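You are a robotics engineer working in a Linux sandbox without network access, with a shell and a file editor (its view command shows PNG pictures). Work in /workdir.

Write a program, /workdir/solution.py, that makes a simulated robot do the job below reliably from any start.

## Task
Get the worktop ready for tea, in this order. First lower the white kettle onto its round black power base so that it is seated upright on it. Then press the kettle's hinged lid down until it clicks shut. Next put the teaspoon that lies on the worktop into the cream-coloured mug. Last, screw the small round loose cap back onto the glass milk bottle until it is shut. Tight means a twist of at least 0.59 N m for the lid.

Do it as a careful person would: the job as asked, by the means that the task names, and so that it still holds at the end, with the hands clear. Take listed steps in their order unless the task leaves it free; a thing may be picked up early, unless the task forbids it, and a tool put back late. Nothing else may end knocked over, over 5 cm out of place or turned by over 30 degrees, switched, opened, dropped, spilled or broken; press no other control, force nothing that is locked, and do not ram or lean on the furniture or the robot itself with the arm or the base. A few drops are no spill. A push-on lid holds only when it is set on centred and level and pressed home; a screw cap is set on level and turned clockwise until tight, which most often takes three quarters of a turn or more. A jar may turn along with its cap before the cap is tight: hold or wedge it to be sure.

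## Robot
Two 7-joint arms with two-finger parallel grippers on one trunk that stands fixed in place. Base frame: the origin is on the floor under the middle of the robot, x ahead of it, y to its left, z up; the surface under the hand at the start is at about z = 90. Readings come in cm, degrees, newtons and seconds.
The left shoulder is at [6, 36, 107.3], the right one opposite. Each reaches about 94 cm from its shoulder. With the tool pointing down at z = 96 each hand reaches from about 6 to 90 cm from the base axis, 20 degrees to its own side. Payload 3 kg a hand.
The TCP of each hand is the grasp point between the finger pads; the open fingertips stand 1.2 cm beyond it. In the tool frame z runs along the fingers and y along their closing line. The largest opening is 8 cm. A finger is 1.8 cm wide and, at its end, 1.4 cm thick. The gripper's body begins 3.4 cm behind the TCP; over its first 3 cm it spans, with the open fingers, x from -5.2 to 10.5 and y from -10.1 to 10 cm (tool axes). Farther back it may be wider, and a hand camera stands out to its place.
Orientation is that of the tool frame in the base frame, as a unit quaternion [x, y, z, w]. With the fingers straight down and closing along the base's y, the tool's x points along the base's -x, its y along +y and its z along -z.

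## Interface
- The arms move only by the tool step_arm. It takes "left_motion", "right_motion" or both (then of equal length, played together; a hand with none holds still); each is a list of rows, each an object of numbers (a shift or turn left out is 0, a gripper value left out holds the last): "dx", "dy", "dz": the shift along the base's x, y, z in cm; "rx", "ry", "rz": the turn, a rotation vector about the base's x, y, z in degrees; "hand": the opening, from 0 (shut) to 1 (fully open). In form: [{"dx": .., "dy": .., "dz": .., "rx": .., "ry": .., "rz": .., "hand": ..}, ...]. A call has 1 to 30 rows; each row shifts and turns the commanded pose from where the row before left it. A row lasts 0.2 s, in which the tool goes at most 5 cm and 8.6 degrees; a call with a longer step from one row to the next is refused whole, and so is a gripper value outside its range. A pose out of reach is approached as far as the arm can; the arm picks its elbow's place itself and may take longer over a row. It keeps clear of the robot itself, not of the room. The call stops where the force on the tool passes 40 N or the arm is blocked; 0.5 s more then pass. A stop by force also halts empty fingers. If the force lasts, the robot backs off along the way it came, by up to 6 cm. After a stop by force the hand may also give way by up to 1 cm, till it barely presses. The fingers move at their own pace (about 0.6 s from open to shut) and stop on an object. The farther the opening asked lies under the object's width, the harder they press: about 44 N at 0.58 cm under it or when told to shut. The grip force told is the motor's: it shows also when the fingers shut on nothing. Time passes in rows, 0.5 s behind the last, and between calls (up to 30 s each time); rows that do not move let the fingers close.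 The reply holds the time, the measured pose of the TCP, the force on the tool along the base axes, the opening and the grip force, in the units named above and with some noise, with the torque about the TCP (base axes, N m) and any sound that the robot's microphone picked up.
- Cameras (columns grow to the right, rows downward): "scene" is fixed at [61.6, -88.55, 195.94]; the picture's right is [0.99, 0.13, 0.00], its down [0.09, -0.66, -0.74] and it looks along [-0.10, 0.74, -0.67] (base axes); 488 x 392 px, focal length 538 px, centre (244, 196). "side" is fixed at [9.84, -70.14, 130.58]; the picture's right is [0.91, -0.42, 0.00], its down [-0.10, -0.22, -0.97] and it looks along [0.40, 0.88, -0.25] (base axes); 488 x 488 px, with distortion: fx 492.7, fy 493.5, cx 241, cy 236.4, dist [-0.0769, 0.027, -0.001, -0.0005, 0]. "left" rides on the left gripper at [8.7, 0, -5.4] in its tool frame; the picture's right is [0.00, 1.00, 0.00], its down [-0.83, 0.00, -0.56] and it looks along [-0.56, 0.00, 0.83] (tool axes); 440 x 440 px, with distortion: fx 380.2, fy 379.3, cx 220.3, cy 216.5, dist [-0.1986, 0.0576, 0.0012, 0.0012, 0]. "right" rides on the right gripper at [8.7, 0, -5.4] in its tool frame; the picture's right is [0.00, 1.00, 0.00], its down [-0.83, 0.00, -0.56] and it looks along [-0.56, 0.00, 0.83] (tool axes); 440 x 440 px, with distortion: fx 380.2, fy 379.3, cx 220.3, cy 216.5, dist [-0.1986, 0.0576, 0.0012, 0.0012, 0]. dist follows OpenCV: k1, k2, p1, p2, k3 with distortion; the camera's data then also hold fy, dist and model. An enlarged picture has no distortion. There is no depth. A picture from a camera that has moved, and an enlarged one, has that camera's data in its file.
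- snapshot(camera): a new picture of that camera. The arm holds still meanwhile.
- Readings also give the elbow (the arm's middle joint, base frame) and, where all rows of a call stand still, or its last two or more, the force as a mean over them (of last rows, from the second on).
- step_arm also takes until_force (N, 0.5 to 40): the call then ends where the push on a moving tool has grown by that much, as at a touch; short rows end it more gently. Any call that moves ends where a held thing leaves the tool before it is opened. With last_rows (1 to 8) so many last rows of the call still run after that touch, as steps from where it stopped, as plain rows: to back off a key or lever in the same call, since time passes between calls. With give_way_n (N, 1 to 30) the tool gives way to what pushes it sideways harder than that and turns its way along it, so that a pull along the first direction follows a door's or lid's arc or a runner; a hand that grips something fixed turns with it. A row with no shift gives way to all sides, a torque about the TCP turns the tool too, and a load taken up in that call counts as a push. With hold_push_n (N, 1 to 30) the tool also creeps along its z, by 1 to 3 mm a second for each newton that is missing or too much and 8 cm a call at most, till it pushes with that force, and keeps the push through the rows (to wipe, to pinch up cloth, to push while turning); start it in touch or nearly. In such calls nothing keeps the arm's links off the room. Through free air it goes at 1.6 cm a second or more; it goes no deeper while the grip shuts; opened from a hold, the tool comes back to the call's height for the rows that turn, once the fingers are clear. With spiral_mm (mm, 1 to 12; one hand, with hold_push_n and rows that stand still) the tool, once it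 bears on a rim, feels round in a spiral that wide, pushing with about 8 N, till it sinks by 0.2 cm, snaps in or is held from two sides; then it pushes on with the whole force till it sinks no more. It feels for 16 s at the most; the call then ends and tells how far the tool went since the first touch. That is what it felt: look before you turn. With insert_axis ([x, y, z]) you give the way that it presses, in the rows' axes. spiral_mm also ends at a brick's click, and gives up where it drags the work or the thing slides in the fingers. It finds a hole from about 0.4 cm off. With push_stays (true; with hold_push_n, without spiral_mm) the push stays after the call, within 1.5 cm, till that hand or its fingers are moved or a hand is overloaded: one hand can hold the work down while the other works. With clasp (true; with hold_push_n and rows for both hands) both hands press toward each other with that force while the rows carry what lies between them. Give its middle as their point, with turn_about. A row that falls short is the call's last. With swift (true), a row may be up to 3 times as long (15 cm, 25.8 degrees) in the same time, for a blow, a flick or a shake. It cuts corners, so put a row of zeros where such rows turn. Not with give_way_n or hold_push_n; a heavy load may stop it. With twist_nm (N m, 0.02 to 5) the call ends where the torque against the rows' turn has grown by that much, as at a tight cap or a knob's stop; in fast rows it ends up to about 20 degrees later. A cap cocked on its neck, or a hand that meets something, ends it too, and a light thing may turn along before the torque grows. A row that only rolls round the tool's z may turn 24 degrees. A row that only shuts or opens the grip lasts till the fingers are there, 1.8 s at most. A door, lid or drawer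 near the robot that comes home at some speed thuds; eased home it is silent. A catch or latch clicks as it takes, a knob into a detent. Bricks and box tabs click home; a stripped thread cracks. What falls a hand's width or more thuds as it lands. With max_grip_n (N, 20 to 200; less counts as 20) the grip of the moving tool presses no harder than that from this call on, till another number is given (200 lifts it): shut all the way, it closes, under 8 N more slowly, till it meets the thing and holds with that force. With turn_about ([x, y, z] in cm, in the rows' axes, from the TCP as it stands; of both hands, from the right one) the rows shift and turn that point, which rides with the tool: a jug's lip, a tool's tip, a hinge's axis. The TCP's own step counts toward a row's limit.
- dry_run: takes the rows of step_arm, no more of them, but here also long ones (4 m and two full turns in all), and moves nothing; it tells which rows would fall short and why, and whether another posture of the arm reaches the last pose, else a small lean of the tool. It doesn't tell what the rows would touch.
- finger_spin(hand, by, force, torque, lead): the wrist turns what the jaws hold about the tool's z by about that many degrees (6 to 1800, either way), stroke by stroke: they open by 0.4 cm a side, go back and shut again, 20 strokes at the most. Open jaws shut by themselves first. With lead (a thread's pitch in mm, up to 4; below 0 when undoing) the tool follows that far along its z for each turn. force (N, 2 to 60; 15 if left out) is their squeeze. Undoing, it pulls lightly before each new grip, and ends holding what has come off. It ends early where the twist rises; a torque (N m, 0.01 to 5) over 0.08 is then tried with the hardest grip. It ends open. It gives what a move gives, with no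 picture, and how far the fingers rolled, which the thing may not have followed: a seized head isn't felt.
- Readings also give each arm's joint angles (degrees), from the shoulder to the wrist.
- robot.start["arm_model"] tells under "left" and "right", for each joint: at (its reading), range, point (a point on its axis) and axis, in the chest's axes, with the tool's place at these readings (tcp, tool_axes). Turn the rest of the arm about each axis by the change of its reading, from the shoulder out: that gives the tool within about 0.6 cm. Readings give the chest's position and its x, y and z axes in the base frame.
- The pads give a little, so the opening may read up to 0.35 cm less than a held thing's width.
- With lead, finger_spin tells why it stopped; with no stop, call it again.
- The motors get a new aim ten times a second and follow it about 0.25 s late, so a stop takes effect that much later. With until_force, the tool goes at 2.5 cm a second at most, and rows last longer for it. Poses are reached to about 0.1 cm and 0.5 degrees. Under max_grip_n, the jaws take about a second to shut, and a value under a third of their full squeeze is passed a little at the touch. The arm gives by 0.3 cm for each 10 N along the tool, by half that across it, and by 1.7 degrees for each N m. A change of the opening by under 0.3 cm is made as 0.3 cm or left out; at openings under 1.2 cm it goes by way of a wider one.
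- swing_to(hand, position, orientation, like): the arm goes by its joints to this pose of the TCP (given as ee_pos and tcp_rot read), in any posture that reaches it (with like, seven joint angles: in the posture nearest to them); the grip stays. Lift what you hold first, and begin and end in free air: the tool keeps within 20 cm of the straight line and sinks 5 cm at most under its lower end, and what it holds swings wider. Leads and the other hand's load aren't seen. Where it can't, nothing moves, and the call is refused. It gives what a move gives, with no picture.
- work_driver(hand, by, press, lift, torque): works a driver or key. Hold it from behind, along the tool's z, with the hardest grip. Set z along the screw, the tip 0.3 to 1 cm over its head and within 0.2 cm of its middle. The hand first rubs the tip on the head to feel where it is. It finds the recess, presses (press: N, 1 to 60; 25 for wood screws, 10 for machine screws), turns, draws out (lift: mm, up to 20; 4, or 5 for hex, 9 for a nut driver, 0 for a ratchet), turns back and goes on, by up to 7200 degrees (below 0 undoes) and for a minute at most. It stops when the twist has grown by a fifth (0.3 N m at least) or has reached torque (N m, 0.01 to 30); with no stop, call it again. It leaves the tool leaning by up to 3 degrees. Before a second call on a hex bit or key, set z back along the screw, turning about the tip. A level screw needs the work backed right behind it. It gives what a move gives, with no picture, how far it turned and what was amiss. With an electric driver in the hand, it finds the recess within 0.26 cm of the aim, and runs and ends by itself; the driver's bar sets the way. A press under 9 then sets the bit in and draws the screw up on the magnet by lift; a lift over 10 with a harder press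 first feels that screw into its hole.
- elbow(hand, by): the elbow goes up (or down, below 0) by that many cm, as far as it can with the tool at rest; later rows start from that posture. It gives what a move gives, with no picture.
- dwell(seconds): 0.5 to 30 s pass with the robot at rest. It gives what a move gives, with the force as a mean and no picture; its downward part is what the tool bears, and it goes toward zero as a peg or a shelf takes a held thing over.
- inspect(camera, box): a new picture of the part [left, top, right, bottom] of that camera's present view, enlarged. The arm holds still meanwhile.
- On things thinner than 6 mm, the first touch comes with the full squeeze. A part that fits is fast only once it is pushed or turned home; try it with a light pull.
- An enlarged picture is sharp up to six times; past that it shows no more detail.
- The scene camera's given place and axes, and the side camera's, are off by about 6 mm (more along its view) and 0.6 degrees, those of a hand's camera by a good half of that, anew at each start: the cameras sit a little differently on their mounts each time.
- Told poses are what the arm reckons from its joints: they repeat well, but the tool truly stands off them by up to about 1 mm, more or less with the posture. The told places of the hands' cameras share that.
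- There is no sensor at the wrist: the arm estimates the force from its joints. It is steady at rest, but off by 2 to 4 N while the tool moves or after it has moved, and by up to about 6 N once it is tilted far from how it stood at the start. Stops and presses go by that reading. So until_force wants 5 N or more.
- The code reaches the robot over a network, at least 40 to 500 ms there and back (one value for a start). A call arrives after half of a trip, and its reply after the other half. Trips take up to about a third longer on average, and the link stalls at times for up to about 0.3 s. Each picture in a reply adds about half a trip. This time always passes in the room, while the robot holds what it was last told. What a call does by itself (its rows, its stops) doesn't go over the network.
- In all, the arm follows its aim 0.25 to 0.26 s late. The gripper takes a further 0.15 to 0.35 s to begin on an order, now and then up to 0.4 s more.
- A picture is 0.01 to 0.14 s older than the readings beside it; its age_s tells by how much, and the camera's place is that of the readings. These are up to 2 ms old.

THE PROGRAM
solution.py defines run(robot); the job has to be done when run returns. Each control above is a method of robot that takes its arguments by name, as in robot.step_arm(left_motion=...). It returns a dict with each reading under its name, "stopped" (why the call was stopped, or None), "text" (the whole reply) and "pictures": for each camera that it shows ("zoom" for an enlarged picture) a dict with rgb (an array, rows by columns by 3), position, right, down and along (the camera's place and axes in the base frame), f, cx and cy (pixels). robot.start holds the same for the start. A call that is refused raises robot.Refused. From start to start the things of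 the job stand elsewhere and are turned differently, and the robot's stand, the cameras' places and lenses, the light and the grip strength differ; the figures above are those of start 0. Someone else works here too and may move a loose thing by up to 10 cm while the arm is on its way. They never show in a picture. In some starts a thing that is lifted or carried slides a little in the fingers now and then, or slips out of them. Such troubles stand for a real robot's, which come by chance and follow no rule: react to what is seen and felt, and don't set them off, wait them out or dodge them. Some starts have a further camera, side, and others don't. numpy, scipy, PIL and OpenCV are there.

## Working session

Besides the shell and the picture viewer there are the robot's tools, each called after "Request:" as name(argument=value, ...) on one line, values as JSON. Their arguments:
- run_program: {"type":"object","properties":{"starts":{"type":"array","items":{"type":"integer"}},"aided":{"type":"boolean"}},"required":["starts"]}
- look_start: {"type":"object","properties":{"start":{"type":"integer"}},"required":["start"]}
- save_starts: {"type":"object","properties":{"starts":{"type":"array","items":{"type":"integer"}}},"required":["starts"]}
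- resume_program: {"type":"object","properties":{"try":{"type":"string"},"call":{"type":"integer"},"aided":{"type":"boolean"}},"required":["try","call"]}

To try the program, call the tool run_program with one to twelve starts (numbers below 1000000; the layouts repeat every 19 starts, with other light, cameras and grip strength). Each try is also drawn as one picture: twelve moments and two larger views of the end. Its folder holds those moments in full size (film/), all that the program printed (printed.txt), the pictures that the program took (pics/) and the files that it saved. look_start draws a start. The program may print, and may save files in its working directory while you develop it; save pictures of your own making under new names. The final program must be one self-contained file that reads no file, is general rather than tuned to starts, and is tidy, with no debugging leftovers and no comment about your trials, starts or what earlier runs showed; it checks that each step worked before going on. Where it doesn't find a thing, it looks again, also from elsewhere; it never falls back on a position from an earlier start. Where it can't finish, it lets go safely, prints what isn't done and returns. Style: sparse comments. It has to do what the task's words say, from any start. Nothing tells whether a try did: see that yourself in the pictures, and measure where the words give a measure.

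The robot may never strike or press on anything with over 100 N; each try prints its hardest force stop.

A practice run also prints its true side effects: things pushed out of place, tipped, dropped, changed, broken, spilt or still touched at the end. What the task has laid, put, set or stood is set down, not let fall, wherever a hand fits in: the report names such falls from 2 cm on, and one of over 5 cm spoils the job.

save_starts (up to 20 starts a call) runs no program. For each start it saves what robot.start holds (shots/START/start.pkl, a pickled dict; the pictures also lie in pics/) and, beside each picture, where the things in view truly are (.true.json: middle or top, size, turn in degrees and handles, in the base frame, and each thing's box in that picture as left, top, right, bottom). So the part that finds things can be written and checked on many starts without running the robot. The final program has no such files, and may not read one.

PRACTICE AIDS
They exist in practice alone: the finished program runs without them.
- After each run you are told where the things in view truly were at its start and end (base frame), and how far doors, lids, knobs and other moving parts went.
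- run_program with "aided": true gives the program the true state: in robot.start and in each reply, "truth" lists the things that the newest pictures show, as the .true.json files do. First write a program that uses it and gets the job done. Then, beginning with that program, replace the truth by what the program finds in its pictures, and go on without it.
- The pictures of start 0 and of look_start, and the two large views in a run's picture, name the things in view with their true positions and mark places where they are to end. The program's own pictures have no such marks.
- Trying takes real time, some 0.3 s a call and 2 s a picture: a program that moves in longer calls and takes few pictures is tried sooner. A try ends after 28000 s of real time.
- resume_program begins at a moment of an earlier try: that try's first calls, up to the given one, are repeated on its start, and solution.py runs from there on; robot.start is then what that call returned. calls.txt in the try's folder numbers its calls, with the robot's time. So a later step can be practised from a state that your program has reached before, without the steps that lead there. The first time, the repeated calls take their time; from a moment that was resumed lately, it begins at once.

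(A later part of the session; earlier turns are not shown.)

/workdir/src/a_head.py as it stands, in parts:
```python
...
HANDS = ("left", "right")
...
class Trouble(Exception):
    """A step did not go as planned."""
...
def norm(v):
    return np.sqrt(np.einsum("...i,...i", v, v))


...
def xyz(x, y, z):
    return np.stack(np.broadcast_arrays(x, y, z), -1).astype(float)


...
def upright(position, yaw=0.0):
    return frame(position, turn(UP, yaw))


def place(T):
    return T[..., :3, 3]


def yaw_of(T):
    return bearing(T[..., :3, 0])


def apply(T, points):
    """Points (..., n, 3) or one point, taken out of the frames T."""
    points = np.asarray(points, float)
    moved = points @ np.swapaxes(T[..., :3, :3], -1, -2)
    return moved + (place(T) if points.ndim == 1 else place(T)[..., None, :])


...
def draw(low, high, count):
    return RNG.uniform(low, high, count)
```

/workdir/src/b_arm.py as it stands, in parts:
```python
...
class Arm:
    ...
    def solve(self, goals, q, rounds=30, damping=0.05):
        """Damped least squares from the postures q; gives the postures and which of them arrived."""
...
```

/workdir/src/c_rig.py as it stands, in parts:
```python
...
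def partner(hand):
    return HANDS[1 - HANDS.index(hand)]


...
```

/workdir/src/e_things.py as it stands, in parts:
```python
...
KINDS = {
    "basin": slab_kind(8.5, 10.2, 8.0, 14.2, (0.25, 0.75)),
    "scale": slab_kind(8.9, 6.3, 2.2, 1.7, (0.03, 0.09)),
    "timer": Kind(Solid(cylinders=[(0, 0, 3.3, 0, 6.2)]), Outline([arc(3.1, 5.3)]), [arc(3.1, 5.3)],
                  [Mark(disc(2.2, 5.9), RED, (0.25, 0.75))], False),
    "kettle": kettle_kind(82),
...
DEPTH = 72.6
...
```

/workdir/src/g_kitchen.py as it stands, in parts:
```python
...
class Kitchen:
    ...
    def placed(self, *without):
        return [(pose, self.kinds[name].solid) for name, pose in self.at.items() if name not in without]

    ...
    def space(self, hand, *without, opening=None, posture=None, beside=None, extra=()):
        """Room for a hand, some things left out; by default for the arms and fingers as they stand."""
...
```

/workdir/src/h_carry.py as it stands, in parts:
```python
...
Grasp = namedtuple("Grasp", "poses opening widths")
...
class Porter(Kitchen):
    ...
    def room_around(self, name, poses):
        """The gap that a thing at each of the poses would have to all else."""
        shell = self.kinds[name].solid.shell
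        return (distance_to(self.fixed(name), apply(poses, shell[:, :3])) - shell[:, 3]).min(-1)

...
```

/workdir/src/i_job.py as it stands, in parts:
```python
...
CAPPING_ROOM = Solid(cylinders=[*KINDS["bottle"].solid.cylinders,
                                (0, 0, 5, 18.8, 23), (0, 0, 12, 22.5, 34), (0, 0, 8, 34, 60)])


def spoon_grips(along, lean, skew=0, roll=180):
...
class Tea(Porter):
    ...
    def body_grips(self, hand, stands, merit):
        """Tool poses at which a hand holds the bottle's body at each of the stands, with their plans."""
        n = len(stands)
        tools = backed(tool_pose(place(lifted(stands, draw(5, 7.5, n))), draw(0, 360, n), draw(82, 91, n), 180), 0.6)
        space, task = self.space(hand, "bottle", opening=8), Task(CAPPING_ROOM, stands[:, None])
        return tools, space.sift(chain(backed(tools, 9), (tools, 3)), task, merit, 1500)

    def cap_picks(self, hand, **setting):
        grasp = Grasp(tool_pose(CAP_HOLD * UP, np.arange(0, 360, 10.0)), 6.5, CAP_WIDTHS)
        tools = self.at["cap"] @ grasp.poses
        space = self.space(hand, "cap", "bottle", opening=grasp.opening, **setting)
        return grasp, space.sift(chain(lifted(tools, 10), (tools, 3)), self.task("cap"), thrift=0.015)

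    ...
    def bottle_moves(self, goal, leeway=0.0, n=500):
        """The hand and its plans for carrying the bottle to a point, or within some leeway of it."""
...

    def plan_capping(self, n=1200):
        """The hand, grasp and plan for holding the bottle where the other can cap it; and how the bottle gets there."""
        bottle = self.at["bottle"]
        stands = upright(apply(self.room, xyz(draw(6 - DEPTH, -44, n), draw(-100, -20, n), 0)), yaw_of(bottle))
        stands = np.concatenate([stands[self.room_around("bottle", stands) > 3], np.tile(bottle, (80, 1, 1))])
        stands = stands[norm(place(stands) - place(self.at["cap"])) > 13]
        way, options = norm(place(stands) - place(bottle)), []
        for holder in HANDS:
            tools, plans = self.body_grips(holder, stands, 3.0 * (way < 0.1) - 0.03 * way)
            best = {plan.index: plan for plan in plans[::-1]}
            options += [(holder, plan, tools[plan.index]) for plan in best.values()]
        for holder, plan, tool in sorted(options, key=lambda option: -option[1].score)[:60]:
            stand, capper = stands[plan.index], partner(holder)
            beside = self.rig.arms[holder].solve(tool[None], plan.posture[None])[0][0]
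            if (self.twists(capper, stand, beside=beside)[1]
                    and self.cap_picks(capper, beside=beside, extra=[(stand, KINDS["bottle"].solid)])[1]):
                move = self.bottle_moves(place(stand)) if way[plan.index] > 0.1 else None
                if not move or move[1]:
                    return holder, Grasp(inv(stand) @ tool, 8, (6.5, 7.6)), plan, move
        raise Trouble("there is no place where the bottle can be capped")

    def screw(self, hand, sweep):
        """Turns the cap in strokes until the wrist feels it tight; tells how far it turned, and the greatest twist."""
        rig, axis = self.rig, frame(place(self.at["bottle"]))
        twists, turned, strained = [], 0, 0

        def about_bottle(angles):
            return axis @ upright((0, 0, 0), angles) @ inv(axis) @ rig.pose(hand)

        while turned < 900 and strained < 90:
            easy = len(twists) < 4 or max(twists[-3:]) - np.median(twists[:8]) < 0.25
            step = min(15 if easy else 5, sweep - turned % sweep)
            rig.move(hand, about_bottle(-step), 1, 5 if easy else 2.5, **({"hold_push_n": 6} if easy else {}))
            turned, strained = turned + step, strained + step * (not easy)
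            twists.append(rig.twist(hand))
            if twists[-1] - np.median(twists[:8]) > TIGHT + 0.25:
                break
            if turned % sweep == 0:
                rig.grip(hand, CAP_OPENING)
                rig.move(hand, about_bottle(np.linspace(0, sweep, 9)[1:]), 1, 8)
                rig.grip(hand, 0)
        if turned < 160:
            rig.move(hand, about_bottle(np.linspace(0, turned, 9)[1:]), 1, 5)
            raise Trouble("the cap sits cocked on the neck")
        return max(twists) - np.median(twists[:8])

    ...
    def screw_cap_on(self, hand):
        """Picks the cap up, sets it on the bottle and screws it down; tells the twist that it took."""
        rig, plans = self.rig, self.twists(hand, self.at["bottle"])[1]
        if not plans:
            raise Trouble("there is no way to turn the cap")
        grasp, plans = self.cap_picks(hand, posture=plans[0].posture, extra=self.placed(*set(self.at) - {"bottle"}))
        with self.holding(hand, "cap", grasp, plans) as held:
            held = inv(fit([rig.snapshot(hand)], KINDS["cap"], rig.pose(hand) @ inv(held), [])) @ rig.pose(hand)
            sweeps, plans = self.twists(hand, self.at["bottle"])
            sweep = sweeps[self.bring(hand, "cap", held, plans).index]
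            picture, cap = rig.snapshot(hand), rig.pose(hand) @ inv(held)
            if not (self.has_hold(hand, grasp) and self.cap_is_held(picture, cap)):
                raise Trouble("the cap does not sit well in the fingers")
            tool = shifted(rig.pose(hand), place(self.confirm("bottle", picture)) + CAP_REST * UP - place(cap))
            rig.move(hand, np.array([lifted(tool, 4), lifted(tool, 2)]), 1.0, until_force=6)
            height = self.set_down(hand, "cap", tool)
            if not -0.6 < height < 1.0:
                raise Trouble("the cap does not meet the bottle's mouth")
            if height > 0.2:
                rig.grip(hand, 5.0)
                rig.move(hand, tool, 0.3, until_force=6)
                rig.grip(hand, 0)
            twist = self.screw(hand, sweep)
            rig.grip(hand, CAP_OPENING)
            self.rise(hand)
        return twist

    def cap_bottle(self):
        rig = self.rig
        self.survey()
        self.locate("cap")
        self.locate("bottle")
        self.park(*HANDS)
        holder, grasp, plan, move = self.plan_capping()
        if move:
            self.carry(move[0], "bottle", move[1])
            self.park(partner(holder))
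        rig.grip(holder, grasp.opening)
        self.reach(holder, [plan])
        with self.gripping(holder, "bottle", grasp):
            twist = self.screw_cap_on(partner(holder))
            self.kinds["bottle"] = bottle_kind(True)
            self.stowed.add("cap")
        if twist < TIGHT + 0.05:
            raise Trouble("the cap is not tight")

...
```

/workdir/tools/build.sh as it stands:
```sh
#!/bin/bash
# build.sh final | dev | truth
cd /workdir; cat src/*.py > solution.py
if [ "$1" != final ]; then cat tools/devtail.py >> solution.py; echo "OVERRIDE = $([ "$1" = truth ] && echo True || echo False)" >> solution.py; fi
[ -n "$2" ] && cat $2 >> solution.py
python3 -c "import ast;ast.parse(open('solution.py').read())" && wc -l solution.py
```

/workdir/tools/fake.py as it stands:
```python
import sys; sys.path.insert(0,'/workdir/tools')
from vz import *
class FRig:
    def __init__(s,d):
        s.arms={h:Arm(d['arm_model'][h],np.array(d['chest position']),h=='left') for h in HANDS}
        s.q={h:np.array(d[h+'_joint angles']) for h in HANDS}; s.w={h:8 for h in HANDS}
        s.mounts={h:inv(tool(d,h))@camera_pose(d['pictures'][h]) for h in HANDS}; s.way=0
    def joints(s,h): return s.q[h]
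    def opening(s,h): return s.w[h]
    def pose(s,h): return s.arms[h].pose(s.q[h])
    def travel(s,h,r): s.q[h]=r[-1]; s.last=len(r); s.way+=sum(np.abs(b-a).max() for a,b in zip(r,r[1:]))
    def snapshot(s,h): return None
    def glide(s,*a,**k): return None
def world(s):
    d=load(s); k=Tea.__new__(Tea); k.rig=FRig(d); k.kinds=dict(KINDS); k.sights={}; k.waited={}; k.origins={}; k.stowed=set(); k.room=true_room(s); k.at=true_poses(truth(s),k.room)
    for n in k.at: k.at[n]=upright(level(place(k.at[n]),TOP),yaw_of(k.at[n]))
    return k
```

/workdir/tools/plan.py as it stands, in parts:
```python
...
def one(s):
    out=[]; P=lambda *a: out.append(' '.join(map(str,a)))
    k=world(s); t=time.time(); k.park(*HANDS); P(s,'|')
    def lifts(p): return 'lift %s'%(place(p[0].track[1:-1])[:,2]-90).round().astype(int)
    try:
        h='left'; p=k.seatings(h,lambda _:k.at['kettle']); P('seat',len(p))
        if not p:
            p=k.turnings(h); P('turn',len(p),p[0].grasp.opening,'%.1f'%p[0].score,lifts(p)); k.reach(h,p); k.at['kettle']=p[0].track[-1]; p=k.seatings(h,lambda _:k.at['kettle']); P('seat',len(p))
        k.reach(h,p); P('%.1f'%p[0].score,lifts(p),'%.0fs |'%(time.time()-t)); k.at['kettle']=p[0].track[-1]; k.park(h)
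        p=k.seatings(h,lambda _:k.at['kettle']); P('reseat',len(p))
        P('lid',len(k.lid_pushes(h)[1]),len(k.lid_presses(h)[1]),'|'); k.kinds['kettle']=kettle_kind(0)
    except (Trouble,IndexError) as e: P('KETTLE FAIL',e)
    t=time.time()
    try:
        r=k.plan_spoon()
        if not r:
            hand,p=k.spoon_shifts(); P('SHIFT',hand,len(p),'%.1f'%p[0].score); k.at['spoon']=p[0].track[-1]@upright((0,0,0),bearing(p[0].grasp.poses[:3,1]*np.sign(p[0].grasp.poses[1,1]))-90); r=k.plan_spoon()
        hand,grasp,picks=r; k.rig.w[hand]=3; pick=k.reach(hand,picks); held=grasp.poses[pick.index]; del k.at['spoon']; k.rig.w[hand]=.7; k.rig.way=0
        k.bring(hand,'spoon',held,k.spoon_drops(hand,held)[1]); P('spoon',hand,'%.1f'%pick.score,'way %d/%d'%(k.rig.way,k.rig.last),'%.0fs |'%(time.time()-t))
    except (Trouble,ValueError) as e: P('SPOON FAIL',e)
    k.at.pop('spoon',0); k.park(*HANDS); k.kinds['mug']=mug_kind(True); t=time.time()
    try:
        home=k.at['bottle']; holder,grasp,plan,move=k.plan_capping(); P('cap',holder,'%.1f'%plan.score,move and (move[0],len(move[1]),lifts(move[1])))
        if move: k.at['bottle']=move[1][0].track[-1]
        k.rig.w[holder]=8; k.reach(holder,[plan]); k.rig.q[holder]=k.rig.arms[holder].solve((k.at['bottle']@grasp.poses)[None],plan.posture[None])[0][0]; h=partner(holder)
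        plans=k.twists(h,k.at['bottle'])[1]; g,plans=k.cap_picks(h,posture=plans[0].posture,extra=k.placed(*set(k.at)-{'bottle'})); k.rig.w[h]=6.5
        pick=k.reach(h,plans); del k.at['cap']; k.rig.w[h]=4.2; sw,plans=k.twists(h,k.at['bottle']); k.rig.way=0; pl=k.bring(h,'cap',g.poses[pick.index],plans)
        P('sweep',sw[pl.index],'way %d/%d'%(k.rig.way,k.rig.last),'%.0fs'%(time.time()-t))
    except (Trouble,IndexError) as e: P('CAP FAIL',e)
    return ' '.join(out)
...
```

```bash
cd /workdir; python3 - <<'EOF'
p='src/i_job.py'; s=open(p).read()
a=s.index("    def plan_capping"); b=s.index("    def screw(self")
s=s[:a]+'''    def cappings(self, n=1200):
        """Ways to cap the bottle: the hand that holds it, its grasp and plan, and how the bottle gets there."""
        bottle = self.at["bottle"]
        stands = upright(apply(self.room, xyz(draw(6 - DEPTH, -44, n), draw(-100, -20, n), 0)), yaw_of(bottle))
        stands = np.concatenate([stands[self.room_around("bottle", stands) > 3], np.tile(bottle, (80, 1, 1))])
        stands = stands[norm(place(stands) - place(self.at["cap"])) > 13]
        way, options = norm(place(stands) - place(bottle)), []
        for holder in HANDS:
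            tools, plans = self.body_grips(holder, stands, 3.0 * (way < 0.1) - 0.03 * way)
            best = {plan.index: plan for plan in plans[::-1]}
            options += [(holder, plan, tools[plan.index]) for plan in best.values()]
        for holder, plan, tool in sorted(options, key=lambda option: -option[1].score)[:60]:
            stand, capper = stands[plan.index], partner(holder)
            beside = self.rig.arms[holder].solve(tool[None], plan.posture[None])[0][0]
            twists = self.twists(capper, stand, beside=beside)[1]
            picks = twists and self.cap_picks(capper, stand, beside=beside, posture=twists[0].posture)[1]
            move = self.bottle_moves(place(stand)) if picks and way[plan.index] > 0.1 else None
            if picks and (not move or move[1]):
                score = plan.score + twists[0].score + picks[0].score + (move[1][0].score if move else 5)
                yield Capping(holder, Grasp(inv(stand) @ tool, 8, (6.5, 7.6)), plan, move, score)

'''+s[b:]
s=s.replace('''    def cap_picks(self, hand, **setting):
''','''    def cap_picks(self, hand, stand, **setting):
''').replace('''space = self.space(hand, "cap", "bottle", opening=grasp.opening, **setting)''','''space = self.space(hand, "cap", "bottle", opening=grasp.opening, extra=[(stand, KINDS["bottle"].solid)], **setting)''')
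s=s.replace('''self.cap_picks(hand, posture=plans[0].posture, extra=self.placed(*set(self.at) - {"bottle"}))''','''self.cap_picks(hand, self.at["bottle"], posture=plans[0].posture)''')
s=s.replace('''        holder, grasp, plan, move = self.plan_capping()
''','''        cappings = list(itertools.islice(self.cappings(), 8))
        if not cappings:
            raise Trouble("there is no place where the bottle can be capped")
        holder, grasp, plan, move, _ = max(cappings, key=lambda capping: capping.score)
''')
s=s.replace('''(0, 0, 8, 34, 60)])
''','''(0, 0, 8, 34, 60)])
Capping = namedtuple("Capping", "holder grasp plan move score")
''')
open(p,'w').write(s)
p='tools/plan.py'; s=open(p).read()
s=s.replace("holder,grasp,plan,move=k.plan_capping(); P('cap',holder,'%.1f'%plan.score,","cs=list(itertools.islice(k.cappings(),8)); holder,grasp,plan,move,_=max(cs,key=lambda c:c.score); P('cap',holder,np.round([c.score for c in cs]),")
s=s.replace("k.cap_picks(h,posture=plans[0].posture,extra=k.placed(*set(k.at)-{'bottle'}))","k.cap_picks(h,k.at['bottle'],posture=plans[0].posture)")
open(p,'w').write(s)
EOF
export OMP_NUM_THREADS=1 OPENBLAS_NUM_THREADS=1; time python3 tools/plan.py 1 17 | sed 's/.*| cap/cap/'; tools/build.sh dev
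```

```text
cap right [-2.  8. 10. -1. 11. 10. -9.  7.] ('left', 229, 'lift [1 1 4 4 4 4 4 4 1 1 1 1]') sweep 260 way 50/3 20s
cap left [10. 12.  7.  7.  5.  8.  5.  7.] ('right', 368, 'lift [1 1 1 1 1 1 1 1 1 1 1 1]') sweep 260 way 88/3 29s
1970 solution.py
real	1m8.259s
user	1m48.809s
sys	0m9.156s
```

Request:
run_program(starts=[7,4,0], aided=true)

```text
start 7: the program ran to its end; ended at 1129 s after 509 calls; force stops 0; side effects: none; picture: runs/025_start7/film.png
truly, at the start (base frame, cm): kettle middle [50.7, 22.4, 99.8], turned -176.0 degrees; kettle base top [98.9, 45.3, 91.7], turned -55.0 degrees; kettle lid middle [48.5, 22.1, 115.6], turned to 81.8 degrees (shut 0.0, open 82.0); teaspoon middle [61.8, -24.2, 90.7], turned -166.0 degrees; mug middle [49.9, -2.9, 94.7], turned -38.0 degrees; glass milk bottle middle [74.6, -8.1, 99.4], turned 72.0 degrees; lid middle [60.0, -17.0, 90.6], turned -90.0 degrees
truly, at the end (base frame, cm): kettle middle [95.9, 44.9, 101.4], turned -177.0 degrees; kettle base top [98.9, 45.3, 91.7], turned -55.0 degrees; kettle lid middle [98.7, 45.0, 111.5], turned to -0.0 degrees (shut 0.0, open 82.0); teaspoon middle [61.7, -24.5, 90.7], turned -167.0 degrees; mug middle [49.9, -2.9, 94.7], turned -38.0 degrees; glass milk bottle middle [74.6, -8.1, 99.4], turned 72.0 degrees
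truly, parts that move: kettle lid turns from 0 (shut) to 82 (open) degrees: 81.8 at the start, -0 to 82 on the way, -0 at the end; kettle switch turns from 0 (shut) to 14 (open) degrees: 0 at the start, 0 to 0 on the way, 0 at the end; kitchen scale tare button slides from 0 (shut) to 2 (open) mm: -0 at the start, -0 to -0 on the way, -0 at the end; dial turns from 0 (shut) to 355 (open) degrees: 0 at the start, 0 to 0 on the way, 0 at the end; top drawer slides from 0 (shut) to 475 (open) mm: 0 at the start, 0 to 0 on the way, 0 at the end; second drawer slides from 0 (shut) to 475 (open) mm: 0 at the start, 0 to 0 on the way, 0 at the end; third drawer slides from 0 (shut) to 475 (open) mm: 0 at the start, 0 to 0 on the way, 0 at the end
put_spoon: the mug is no longer where it was
put_spoon: the mug is no longer where it was
put_spoon: the mug is no longer where it was
put_spoon: the mug is no longer where it was
put_spoon: the mug is no longer where it was
put_spoon: the mug is no longer where it was
put_spoon: the mug is no longer where it was
put_spoon: the mug is no longer where it was
Not done: put the teaspoon into the mug; screw the cap onto the bottle

start 4: the program ran to its end; ended at 842 s after 529 calls; force stops 0; side effects: none; picture: runs/025_start4/film.png
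truly, at the start (base frame, cm): kettle middle [43.1, 32.4, 99.8], turned 38.0 degrees; kettle base top [89.4, 36.2, 91.7], turned -23.0 degrees; kettle lid middle [44.7, 33.8, 115.6], turned to 81.8 degrees (shut 0.0, open 82.0); teaspoon middle [39.8, -8.1, 90.7], turned -150.0 degrees; mug middle [48.3, 7.7, 94.7], turned 50.0 degrees; glass milk bottle middle [61.2, -4.5, 99.4], turned -58.0 degrees; dial middle [64.0, 48.0, 94.8], turned to 0.0 degrees (shut 0.0, open 355.0); kettle switch middle [50.9, 26.4, 92.2], turned to 0.0 degrees (shut 0.0, open 14.0); kitchen timer middle [64.0, 48.0, 91.7], turned -75.0 degrees
truly, at the end (base frame, cm): kettle middle [88.3, 33.3, 101.4], turned -102.0 degrees; kettle base top [89.4, 36.2, 91.7], turned -23.0 degrees; kettle lid middle [89.0, 36.0, 111.5], turned to -0.0 degrees (shut 0.0, open 82.0); teaspoon middle [49.2, 7.6, 97.3], turned 64.0 degrees; mug middle [48.3, 7.7, 94.7], turned 50.0 degrees; glass milk bottle middle [61.2, -4.5, 99.4], turned -58.0 degrees
truly, parts that move: kettle lid turns from 0 (shut) to 82 (open) degrees: 81.8 at the start, -0 to 82 on the way, -0 at the end; dial turns from 0 (shut) to 355 (open) degrees: 0 at the start, 0 to 0 on the way, 0 at the end; kettle switch turns from 0 (shut) to 14 (open) degrees: 0 at the start, 0 to 0 on the way, 0 at the end; kitchen scale tare button slides from 0 (shut) to 2 (open) mm: -0 at the start, -0 to -0 on the way, -0 at the end; top drawer slides from 0 (shut) to 475 (open) mm: 0 at the start, 0 to 0 on the way, 0 at the end; second drawer slides from 0 (shut) to 475 (open) mm: 0 at the start, 0 to 0 on the way, 0 at the end; left crockery cupboard door turns from 0 (shut) to 108 (open) degrees: 0 at the start, 0 to 0 on the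 way, 0 at the end; right crockery cupboard door turns from 0 (shut) to 108 (open) degrees: 0 at the start, 0 to 0 on the way, 0 at the end
put_spoon: the spoon does not come free
put_spoon: the right arm left its way: stopped (right hand): the held thing left the tool; the comma
put_spoon: the spoon is not in the mug
put_spoon: the mug is no longer where it was
put_spoon: the spoon is not in the mug
put_spoon: the spoon is not in the mug
put_spoon: the spoon is not in the mug
put_spoon: the mug is no longer where it was
Not done: put the teaspoon into the mug; screw the cap onto the bottle

start 0: the program ran to its end; ended at 1019 s after 461 calls; force stops 0; side effects: none; picture: runs/025_start0/film.png
truly, at the start (base frame, cm): kettle middle [48.3, 34.6, 99.8], turned 114.0 degrees; kettle base top [85.2, 36.8, 91.7], turned 149.0 degrees; kettle lid middle [47.4, 36.5, 115.6], turned to 81.8 degrees (shut 0.0, open 82.0); teaspoon middle [44.7, -17.2, 90.7], turned -94.0 degrees; mug middle [41.9, 8.4, 94.7], turned -83.0 degrees; glass milk bottle middle [71.6, 1.5, 99.4], turned 88.0 degrees; crockery cupboard light button middle [83.4, -3.0, 140.6], slid to -0.0 (shut 0.0, open 0.2)
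truly, at the end (base frame, cm): kettle middle [85.1, 33.6, 101.4], turned -91.0 degrees; kettle base top [85.2, 36.8, 91.7], turned 149.0 degrees; kettle lid middle [85.1, 36.4, 111.5], turned to -0.0 degrees (shut 0.0, open 82.0); teaspoon middle [40.2, 11.3, 96.9], turned -35.0 degrees; mug middle [41.9, 8.4, 94.7], turned -83.0 degrees; glass milk bottle middle [71.6, 1.4, 99.4], turned 82.0 degrees
truly, parts that move: kettle lid turns from 0 (shut) to 82 (open) degrees: 81.8 at the start, -0 to 81.9 on the way, -0 at the end; crockery cupboard light button slides from 0 (shut) to 2 (open) mm: -0 at the start, -0 to -0 on the way, -0 at the end; dial turns from 0 (shut) to 355 (open) degrees: 0 at the start, 0 to 0 on the way, 0 at the end; kitchen scale tare button slides from 0 (shut) to 2 (open) mm: -0 at the start, -0 to -0 on the way, -0 at the end; kettle switch turns from 0 (shut) to 14 (open) degrees: 0 at the start, 0 to 0 on the way, 0 at the end; top drawer slides from 0 (shut) to 475 (open) mm: 0 at the start, 0 to 0 on the way, 0 at the end; second drawer slides from 0 (shut) to 475 (open) mm: 0 at the start, 0 to 0 on the way, 0 at the end
put_spoon: the mug is no longer where it was
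put_spoon: the mug is no longer where it was
All done.
```

```bash
cd /workdir; cat > tools/lg.sh <<'EOF'
#!/bin/bash
# lg.sh run start [extra exclusion regex]
f=$(ls -d /workdir/runs/$(printf %03d $1)_start$2)/log.txt
grep -vE "reach |find (basin|scale|timer)|truth: moved mug|^[a-z_]+: ${3:+|$3}" $f | sed -E 's/; the commanded.*heard/ heard/; s/  +/ /g' | cut -c1-${W:-200}
EOF
chmod +x tools/lg.sh; tools/lg.sh 25 0 "find .*tilt 0$" | head -90
```

```text
[ 4.3 #4 p2] room [109.32 56.99 90. ] 0.2838027560864709
[ 4.3 #4 p2] ===== seat_kettle
[ 25.5 #19 p7] find base 0.71 err [-0.06 -0.09 0. ] yaw -0.0 tilt None
[ 41.6 #21 p7] surveyed; room [109.57 56.69 90. ] -0.09816910733407805 None
[ 51.3 #27 p9] carry kettle left from [49.66 31.46 90. ] yaw [113. -22.] to [50.77 32.81 90. ] lift 1.3 1.3 open 4.0
[ 84.3 #32 p10] confirm kettle 0.73 err [ 0.19 -0.33 0. ] yaw -0.6 tilt 0
[ 89.5 #35 p11] confirm kettle 0.67 err [ 0.05 -0.36 0. ] yaw -1.8 tilt 0
[ 94.8 #37 p11] grip left 0.36 44.1 [ 55.16 33.63 107.97]
[113.4 #45 p11] set_down left 0.18 [-1.2, -2.2, -4.1] [-0.2, 0.34, -0.01] 0.36
[118.0 #47 p11] legs 12:7.1/0.36/1 13:6.3/0.36/1 13:6.9/0.36/1 13:7.2/0.36/1 13:6.9/0.36/2 13:6.6/0.36/2 13:7.2/0.36/2
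[121.9 #50 p12] carry kettle left from [49.9 33.02 90. ] yaw [-21. -91.] to [85.17 36.93 91.7 ] lift 1.3 3.7 open 4.6
[141.2 #56 p13] confirm kettle 0.75 err [-0.06 0.17 0. ] yaw -0.3 tilt 0
[146.3 #59 p14] confirm kettle 0.53 err [-0.08 0.26 0. ] yaw -0.5 tilt 0
[151.6 #61 p14] grip left 2.54 44.1 [ 58.8 29.66 108. ]
[171.7 #70 p14] set_down left -0.12 [1.3, -2.2, 3.3] [-0.51, 0.64, 0.14] 2.52
[176.8 #72 p14] legs 12:5.3/2.52/2 15:3.3/2.52/0 12:4.9/2.54/1 29:4.2/2.54/1 37:4.2/2.54/1 37:4.2/2.52/1 36:3.5/2.54/1 38:4.1/2.52/1
[182.7 #76 p15] ===== shut_lid
[185.9 #77 p15] grip left 0.0 34.3 [ 74.31 31.18 131.23]
[192.6 #79 p15] truth: kettle lid 81.8 -> -0.0
[192.6 #79 p15] step_arm stopped: heard: click
[197.9 #83 p16] lid marked 0.97
[205.1 #85 p16] step_arm stopped: stopped in row 17 (left hand): the force on the tool changed by as much as was asked heard: None
[206.4 #86 p16] ===== put_spoon
[245.1 #105 p21] surveyed; room [109.63 57.09 90. ] 0.045070341448627815 None
[274.9 #118 p24] confirm spoon 0.41 err [-0.03 -0.08 0. ] yaw 0.3 tilt 0
[283.7 #120 p24] set_down right -0.08 [1.6, 0.1, 0.2] [0.03, 0.0, 0.01] 3.0
[286.7 #122 p24] grip right 0.7 43.9 [ 44.98 -13.52 91.59]
[297.9 #127 p25] spoon_in_hand 0.40 rolled False pitch 0 shift [0.2 0. 0. ] centre [ 40.72 11.22 109.32] ([40.8, 11.2, 109.2], 72)
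[305.2 #130 p26] confirm mug 0.19 FAILED; expected err [-0.1 -0.06 0. ] yaw -5.6 tilt 0
[325.2 #135 p26] step_arm stopped: stopped in row 20 (right hand): the force on the tool changed by as much as was asked heard: None
[332.6 #137 p26] TROUBLE the mug is no longer where it was
[332.6 #137 p26] ===== put_spoon
[369.7 #156 p31] surveyed; room [109.48 56.64 90. ] 0.045070341448627815 None
[399.3 #169 p34] confirm spoon 0.53 err [ 0.03 -0.12 0. ] yaw 0.5 tilt 0
[408.1 #171 p34] set_down right -0.06 [1.3, -1.2, -0.2] [0.16, -0.02, -0.07] 3.0
[411.3 #173 p34] grip right 0.67 44.1 [ 44.86 -14.03 91.62]
[422.4 #178 p35] spoon_in_hand 0.49 rolled False pitch 0 shift [0.2 0. 0. ] centre [ 40.62 11.3 109.35] ([40.7, 11.3, 109.2], 71)
[429.7 #181 p36] confirm mug 0.21 FAILED; expected err [-0. 0.14 0. ] yaw -0.3 tilt 0
[449.5 #186 p36] step_arm stopped: stopped in row 20 (right hand): the force on the tool changed by as much as was asked heard: None
[456.8 #188 p36] TROUBLE the mug is no longer where it was
[456.8 #188 p36] ===== put_spoon
[492.0 #207 p41] surveyed; room [109.48 56.99 90. ] 0.045070341448627815 None
[521.8 #222 p44] confirm spoon 0.53 err [-0.05 -0.13 0. ] yaw 0.9 tilt 0
[529.7 #224 p44] set_down right -0.08 [0.1, -1.2, 0.5] [0.36, 0.03, -0.14] 2.98
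[532.9 #226 p44] grip right 0.67 44.2 [ 44.81 -14.07 91.59]
[544.6 #231 p45] spoon_in_hand 0.41 rolled False pitch 2 shift [0.2 0. 0. ] centre [ 40.69 10.82 109.48] ([40.8, 10.8, 109.4], 75)
[551.9 #234 p46] confirm mug 0.36 err [-0.12 -0.02 0. ] yaw -0.5 tilt 0
[555.5 #235 p46] set_down right 0.10 [0.3, -1.3, 1.0] [0.12, -0.01, -0.2] 0.67
[573.4 #244 p47] spoon_in_mug 0.23
[573.4 #244 p47] ===== cap_bottle
[609.3 #263 p52] surveyed; room [109.48 56.84 90. ] 0.09281682437619643 None
[623.0 #271 p54] carry bottle right from [71.69 1.63 90. ] yaw [0. 0.] to [59.18 -2.41 90. ] lift 1.3 1.3 open 7.0
[646.6 #276 p55] confirm bottle 0.51 err [0.02 0.05 0. ] yaw -0.0 tilt 0
[651.8 #279 p56] confirm bottle 0.53 err [0.02 0.05 0. ] yaw -0.0 tilt 0
[658.2 #281 p56] grip right 4.32 43.4 [ 71.67 1.59 106.06]
[669.1 #286 p56] set_down right 0.03 [1.2, -2.2, -4.2] [0.03, 0.23, 0.26] 4.32
[673.7 #288 p56] legs 12:9.9/4.32/0 14:9.6/4.32/0 13:8.5/4.32/0 12:8.1/4.32/1
[688.0 #295 p57] confirm bottle 0.51 err [ 0.03 -0.23 0. ] yaw -0.0 tilt 0
[693.2 #298 p58] confirm bottle 0.49 err [ 0.01 -0.18 0. ] yaw -0.0 tilt 0
[698.2 #300 p58] grip left 7.06 43.7 [59.11 -1.99 96.25]
[706.0 #305 p59] confirm cap 0.51 err [-0.03 -0.02 0. ] yaw 0.0 tilt 0
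[713.8 #307 p59] set_down right -0.09 [0.6, -0.6, 1.8] [0.4, 0.1, 0.01] 6.53
[717.3 #309 p59] grip right 4.25 44.1 [ 54.98 -16.99 91.36]
[730.0 #316 p61] cap_is_held [0.58 0.45 0.31 0.21 0.26 0.14 0.13 0.02 0.02] err [ 0.15 0.01 -0.02] yaw 0.0 tilt 0
[730.0 #316 p61] confirm bottle 0.56 err [ 0.03 -0.13 0. ] yaw -0.0 tilt 0
[736.1 #318 p61] set_down right 0.33 [1.3, 0.0, -0.3] [0.09, 0.1, -0.06] 4.25
[741.1 #321 p61] grip right 4.22 44.0 [ 59.21 -2.61 109.81]
[769.8 #335 p61] grip right 4.2 43.7 [ 59.41 -3.02 109.43]
[812.2 #358 p61] step_arm stopped: stopped in row 3 (right hand): the held thing left the tool heard: None
[812.2 #358 p61] grip right 0.0 33.8 [ 60. -4.54 108.94]
[844.7 #374 p61] grip right 0.0 30.4 [ 60.9 -6.54 105.93]
[873.6 #388 p61] grip right 0.0 33.5 [ 61.33 -6.52 104.65]
[902.7 #402 p61] grip right 0.0 33.9 [ 61.76 -6.54 104.67]
[914.8 #409 p61] screwed 0.83 sweep 160 z 104.63
[914.8 #409 p61] twists [-0.07, -0.03, -0.04, -0.01, -0.1, -0.01, -0.07, -0.16, -0.17, -0.18, -0.15, -0.03, 0.02, -0.2, -0.15, -0.23, 0.21, 0.38, 0.53, 0.62, 0.63, 0.68, 0.77, 0.49, 0.28, 0.36, 0.67, 
[927.0 #413 p61] ===== return_bottle
[965.6 #434 p66] surveyed; room [109.48 56.99 90. ] 0.09281682437619643 None
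[972.8 #438 p67] carry bottle right from [59.12 -1.84 90. ] yaw [0. 0.] to [71.61 1.53 90. ] lift 1.3 1.3 open 7.0
[981.5 #443 p68] confirm bottle 0.58 err [-0. 0.01 0. ] yaw -0.0 tilt 0
[986.7 #446 p69] confirm bottle 0.58 err [-0.03 0.01 0. ] yaw -0.0 tilt 0
[992.4 #448 p69] grip right 4.34 44.1 [ 59.28 -1.72 106.02]
[1003.0 #453 p69] set_down right 0.01 [-0.3, -2.4, -4.3] [0.22, 0.18, 0.08] 4.34
[1007.6 #455 p69] legs 13:9.5/4.34/0 13:8.1/4.34/0 13:8.9/4.34/0 13:8.6/4.34/0
[1016.5 #460 p70] ===== stand_clear
All done.
[1018.9 #461 p70] end; cpu 121
```

```bash
cd /workdir; tools/lg.sh 25 4 "find .*tilt 0$" | head -90; tools/lg.sh 25 7 | grep -E "legs|confirm|set_down|in_hand|marked" | head -24
```

```text
[ 3.4 #4 p2] room [104.72 56.05 90. ] -0.2864788975654117
[ 3.4 #4 p2] ===== seat_kettle
[ 19.5 #19 p7] find base 0.57 err [ 0.03 -0.46 0. ] yaw 0.0 tilt None
[ 34.1 #21 p7] surveyed; room [104.97 56.2 90. ] -0.33422538049298034 None
[ 42.8 #27 p9] carry kettle left from [40.2 30.48 90. ] yaw [ 38. -103.] to [89.35 36.39 91.7 ] lift 1.3 3.7 open 4.6
[ 55.1 #31 p10] confirm kettle 0.62 err [-0.42 0.1 0. ] yaw -1.5 tilt 0
[ 59.3 #34 p11] confirm kettle 0.56 err [-0.42 0.1 0. ] yaw -1.5 tilt 0
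[ 65.0 #36 p11] grip left 2.49 45.9 [ 47.49 35.93 107.96]
[ 92.0 #49 p11] set_down left -0.13 [-1.1, -4.2, -5.9] [-0.29, -0.18, 0.5] 2.44
[ 96.5 #51 p11] legs 13:8.5/2.49/1 13:9.6/2.49/0 13:10.7/2.49/0 12:10.4/2.49/0 14:11.1/2.46/2 13:11.0/2.46/2 13:11.6/2.44/1 34:10.7/2.44/1 37:11.2/2.44/2 37:11.5/2.44/2 36:8.9/2.44/1 37:12.3/2.44/2
[101.9 #55 p12] ===== shut_lid
[105.5 #56 p12] grip left 0.0 35.5 [ 66.97 23.99 129.18]
[112.0 #58 p12] truth: kettle lid 82.0 -> -0.0
[112.0 #58 p12] step_arm stopped: heard: click
[117.6 #62 p13] lid marked 1.00
[125.4 #65 p13] step_arm stopped: stopped in row 18 (left hand): the force on the tool changed by as much as was asked heard: None
[126.5 #66 p13] ===== put_spoon
[160.6 #86 p18] surveyed; room [104.47 55.95 90. ] -0.0954929658551373 None
[188.5 #101 p21] confirm spoon 0.42 err [ 0.04 -0.01 0. ] yaw -0.3 tilt 0
[195.6 #103 p21] set_down right -0.08 [-0.4, 0.9, 0.0] [-0.16, 0.06, 0.02] 3.04
[198.1 #105 p21] grip right 0.69 45.6 [42.83 -6.41 91.41]
[201.7 #106 p21] step_arm stopped: stopped in row 7 (right hand): the held thing left the tool heard: None
[205.8 #108 p21] TROUBLE the spoon does not come free
[205.8 #108 p21] ===== put_spoon
[225.3 #125 p26] find spoon 0.54 err [-0.36 0.2 0.4 ] yaw 0.4 tilt 18
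[236.9 #127 p26] surveyed; room [104.17 56.4 90. ] 0.09549296585513709 None
[246.4 #135 p28] find spoon 0.51 err [-0.01 0.05 0.4 ] yaw -1.8 tilt 18
[260.7 #142 p29] confirm spoon 0.31 err [-0.16 0.01 0.4 ] yaw -2.4 tilt 18
[268.0 #144 p29] set_down right -0.08 [-0.9, 1.4, -0.2] [-0.34, -0.15, 0.02] 3.0
[270.5 #146 p29] grip right 0.65 46.0 [43.93 -5.52 91.4 ]
[281.8 #151 p30] spoon_in_hand 0.45 rolled True pitch 88 shift [-1. 0. 0.] centre [ 48.85 12.34 111.57] ([47.8, 8.2, 109.0], 100)
[289.3 #155 p30] swing_to stopped: stopped (right hand): the held thing left the tool heard: None
[291.8 #157 p30] TROUBLE the right arm left its way: stopped (right hand): the held thing left the tool; the commanded pose is now the measured one
[291.8 #157 p30] ===== put_spoon
[312.5 #174 p35] find spoon 0.04 err [51.63 11.77 -0.9 ] yaw -84.4 tilt 58 XXX
[336.7 #189 p40] find spoon 0.10 err [35.34 21.94 -0.8 ] yaw 98.2 tilt 59 XXX
[360.8 #204 p45] find spoon 0.15 err [-17.56 -57.98 -0.9 ] yaw 32.7 tilt 58 XXX
[373.4 #207 p45] surveyed; room [104.52 56.35 90. ] -0.14323944878270595 None
[378.8 #213 p47] spoon_in_mug 0.15
[382.1 #216 p48] spoon_in_mug 0.09
[385.1 #219 p49] spoon_in_mug 0.07
[385.1 #219 p49] TROUBLE the spoon is not in the mug
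[385.1 #219 p49] ===== put_spoon
[406.8 #236 p54] find spoon 0.10 err [33.09 24.43 -0.9 ] yaw 65.6 tilt 59 XXX
[429.0 #251 p59] find spoon 0.06 err [52.4 48.5 -0.9] yaw -61.8 tilt 59 XXX
[447.7 #264 p63] find spoon 0.13 err [34.39 22.38 -0.9 ] yaw 90.6 tilt 59 XXX
[460.4 #267 p63] surveyed; room [104.32 56.5 90. ] 0.04774648292756841 None
[463.4 #270 p64] find mug 0.00 at None
[470.1 #276 p66] TROUBLE the mug is no longer where it was
[470.1 #276 p66] ===== put_spoon
[488.3 #292 p71] find spoon 0.09 err [55.04 24.05 -0.9 ] yaw -160.0 tilt 59 XXX
[511.6 #307 p76] find spoon 0.13 err [53.69 15.54 -0.9 ] yaw 21.6 tilt 58 XXX
[538.3 #324 p81] find spoon 0.03 err [ 53.55 -33.35 -0.9 ] yaw -89.8 tilt 58 XXX
[549.0 #326 p81] surveyed; room [104.37 55.95 90. ] -0.04774648292756876 None
[559.2 #335 p84] spoon_in_mug 0.19
[562.0 #338 p85] spoon_in_mug 0.09
[565.1 #341 p86] spoon_in_mug 0.13
[565.1 #341 p86] TROUBLE the spoon is not in the mug
[565.1 #341 p86] ===== put_spoon
[581.1 #355 p90] find spoon 0.24 err [-17.08 -14.58 -0.9 ] yaw 32.8 tilt 59 XXX
[603.5 #370 p95] find spoon 0.19 err [-16.81 -6.62 -0.9 ] yaw -146.4 tilt 59 XXX
[625.5 #385 p100] find spoon 0.18 err [-17.07 -5.74 -0.9 ] yaw -162.8 tilt 58 XXX
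[639.4 #389 p100] surveyed; room [104.32 56.85 90. ] 0.33422538049297995 None
[642.4 #392 p101] find mug 0.01 err [-0.56 -1.43 0. ] yaw -1.6 tilt 0 XXX
[645.4 #395 p102] find mug 0.00 at None
[651.6 #401 p104] spoon_in_mug 0.11
[654.4 #404 p105] spoon_in_mug 0.05
[657.1 #407 p106] spoon_in_mug 0.01
[657.1 #407 p106] TROUBLE the spoon is not in the mug
[657.1 #407 p106] ===== put_spoon
[676.1 #423 p111] find spoon 0.22 err [49.85 18.51 -0.9 ] yaw -79.3 tilt 58 XXX
[700.0 #438 p116] find spoon 0.05 err [52.65 48.34 -0.9 ] yaw -58.0 tilt 59 XXX
[720.3 #453 p121] find spoon 0.06 err [35.49 21.67 -1. ] yaw 81.1 tilt 58 XXX
[733.5 #455 p121] surveyed; room [104.41 56.75 90. ] 0.2387324146378428 None
[741.0 #461 p123] spoon_in_mug 0.11
[743.8 #464 p124] spoon_in_mug 0.15
[747.3 #467 p125] spoon_in_mug 0.06
[747.3 #467 p125] TROUBLE the spoon is not in the mug
[747.3 #467 p125] ===== put_spoon
[769.8 #485 p130] find spoon 0.17 err [38.51 19.55 -0.9 ] yaw -73.3 tilt 59 XXX
[791.5 #500 p135] find spoon 0.09 err [49.55 18.03 -0.9 ] yaw -68.9 tilt 59 XXX
[814.8 #515 p140] find spoon 0.13 err [50.06 18.07 -0.9 ] yaw -78.0 tilt 58 XXX
[829.4 #519 p140] surveyed; room [104.51 56.4 90. ] -0.14323944878270595 None
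[838.7 #528 p143] TROUBLE the mug is no longer where it was
[838.7 #528 p143] ===== return_bottle
[838.7 #528 p143] ===== stand_clear
Not done: put the teaspoon into the mug; screw the cap onto the bottle
[841.5 #529 p143] end; cpu 175
[ 66.0 #32 p9] confirm kettle 0.59 err [0.2 0.19 0. ] yaw 2.0 tilt 0
[ 70.8 #35 p10] confirm kettle 0.52 err [0.25 0.19 0. ] yaw 4.7 tilt 0
[102.2 #49 p10] set_down left -0.19 [0.3, -1.3, -0.5] [-0.07, 0.65, 0.31] 2.42
[107.8 #51 p10] legs 14:7.5/2.42/2 38:7.6/2.42/2 36:7.2/2.42/2 37:6.5/2.42/1 37:6.5/2.42/1 36:6.4/2.42/1 37:6.4/2.42/1 38:7.3/2.42/1 38:7.2/2.42/2 37:7.7/2.42/2 37:7.8/2.42/1
[131.1 #63 p12] lid marked 1.00
[205.3 #98 p20] confirm spoon 0.51 err [ 0.07 -0.03 0. ] yaw -0.3 tilt 0
[214.1 #100 p20] set_down right -0.04 [0.0, 2.2, 2.2] [-0.2, -0.02, 0.18] 2.97
[229.9 #108 p21] spoon_in_hand 0.26 rolled False pitch 4 shift [-0.2 0. 0. ] centre [ 48.34 -1.19 109.14] ([48.2, -1.0, 109.2], 74)
[237.0 #111 p22] confirm mug 0.00 FAILED; expected err [ 0.07 -0.17 0. ] yaw 28.8 tilt 0
[331.0 #153 p30] confirm spoon 0.48 err [0.08 0.03 0. ] yaw -0.5 tilt 0
[338.8 #155 p30] set_down right -0.08 [1.2, 1.3, 2.5] [-0.26, 0.19, 0.15] 3.01
[354.9 #163 p31] spoon_in_hand 0.33 rolled False pitch 0 shift [0. 0. 0.] centre [ 48.16 -0.8 109.24] ([48.2, -0.8, 109.1], 74)
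[361.8 #166 p32] confirm mug -0.01 FAILED; expected err [ 0.06 -0.12 0. ] yaw -2.2 tilt 0
[452.9 #207 p40] confirm spoon 0.50 err [0.04 0.03 0.1 ] yaw -1.1 tilt 5
[460.8 #209 p40] set_down right -0.07 [1.1, -0.5, 3.5] [-0.06, 0.24, 0.14] 3.01
[476.7 #217 p41] spoon_in_hand 0.31 rolled False pitch 2 shift [0. 0. 0.] centre [ 48.02 -0.58 109.12] ([48.1, -0.7, 109.1], 72)
[483.6 #220 p42] confirm mug 0.03 FAILED; expected err [ 0.11 -0.18 0. ] yaw 1.7 tilt 0
[568.6 #260 p50] confirm spoon 0.50 err [-0.01 -0.04 0.1 ] yaw -0.7 tilt 5
[576.3 #262 p50] set_down right -0.04 [-1.1, -0.5, 1.4] [0.05, -0.06, 0.11] 3.01
[592.7 #271 p51] spoon_in_hand 0.42 rolled False pitch 0 shift [0.2 0. 0. ] centre [ 48.93 -0.41 109.43] ([48.9, -0.5, 109.2], 74)
[599.7 #274 p52] confirm mug 0.04 FAILED; expected err [0.34 0.18 0. ] yaw -3.2 tilt 0
[690.3 #315 p60] confirm spoon 0.53 err [ 0.04 -0.05 0.1 ] yaw -0.9 tilt 5
[699.1 #317 p60] set_down right -0.08 [-0.3, -0.3, 0.1] [-0.04, 0.09, 0.12] 2.97
[715.0 #325 p61] spoon_in_hand 0.32 rolled False pitch 0 shift [0. 0. 0.] centre [ 48. -0.66 109.14] ([48.0, -0.7, 109.1], 72)
```

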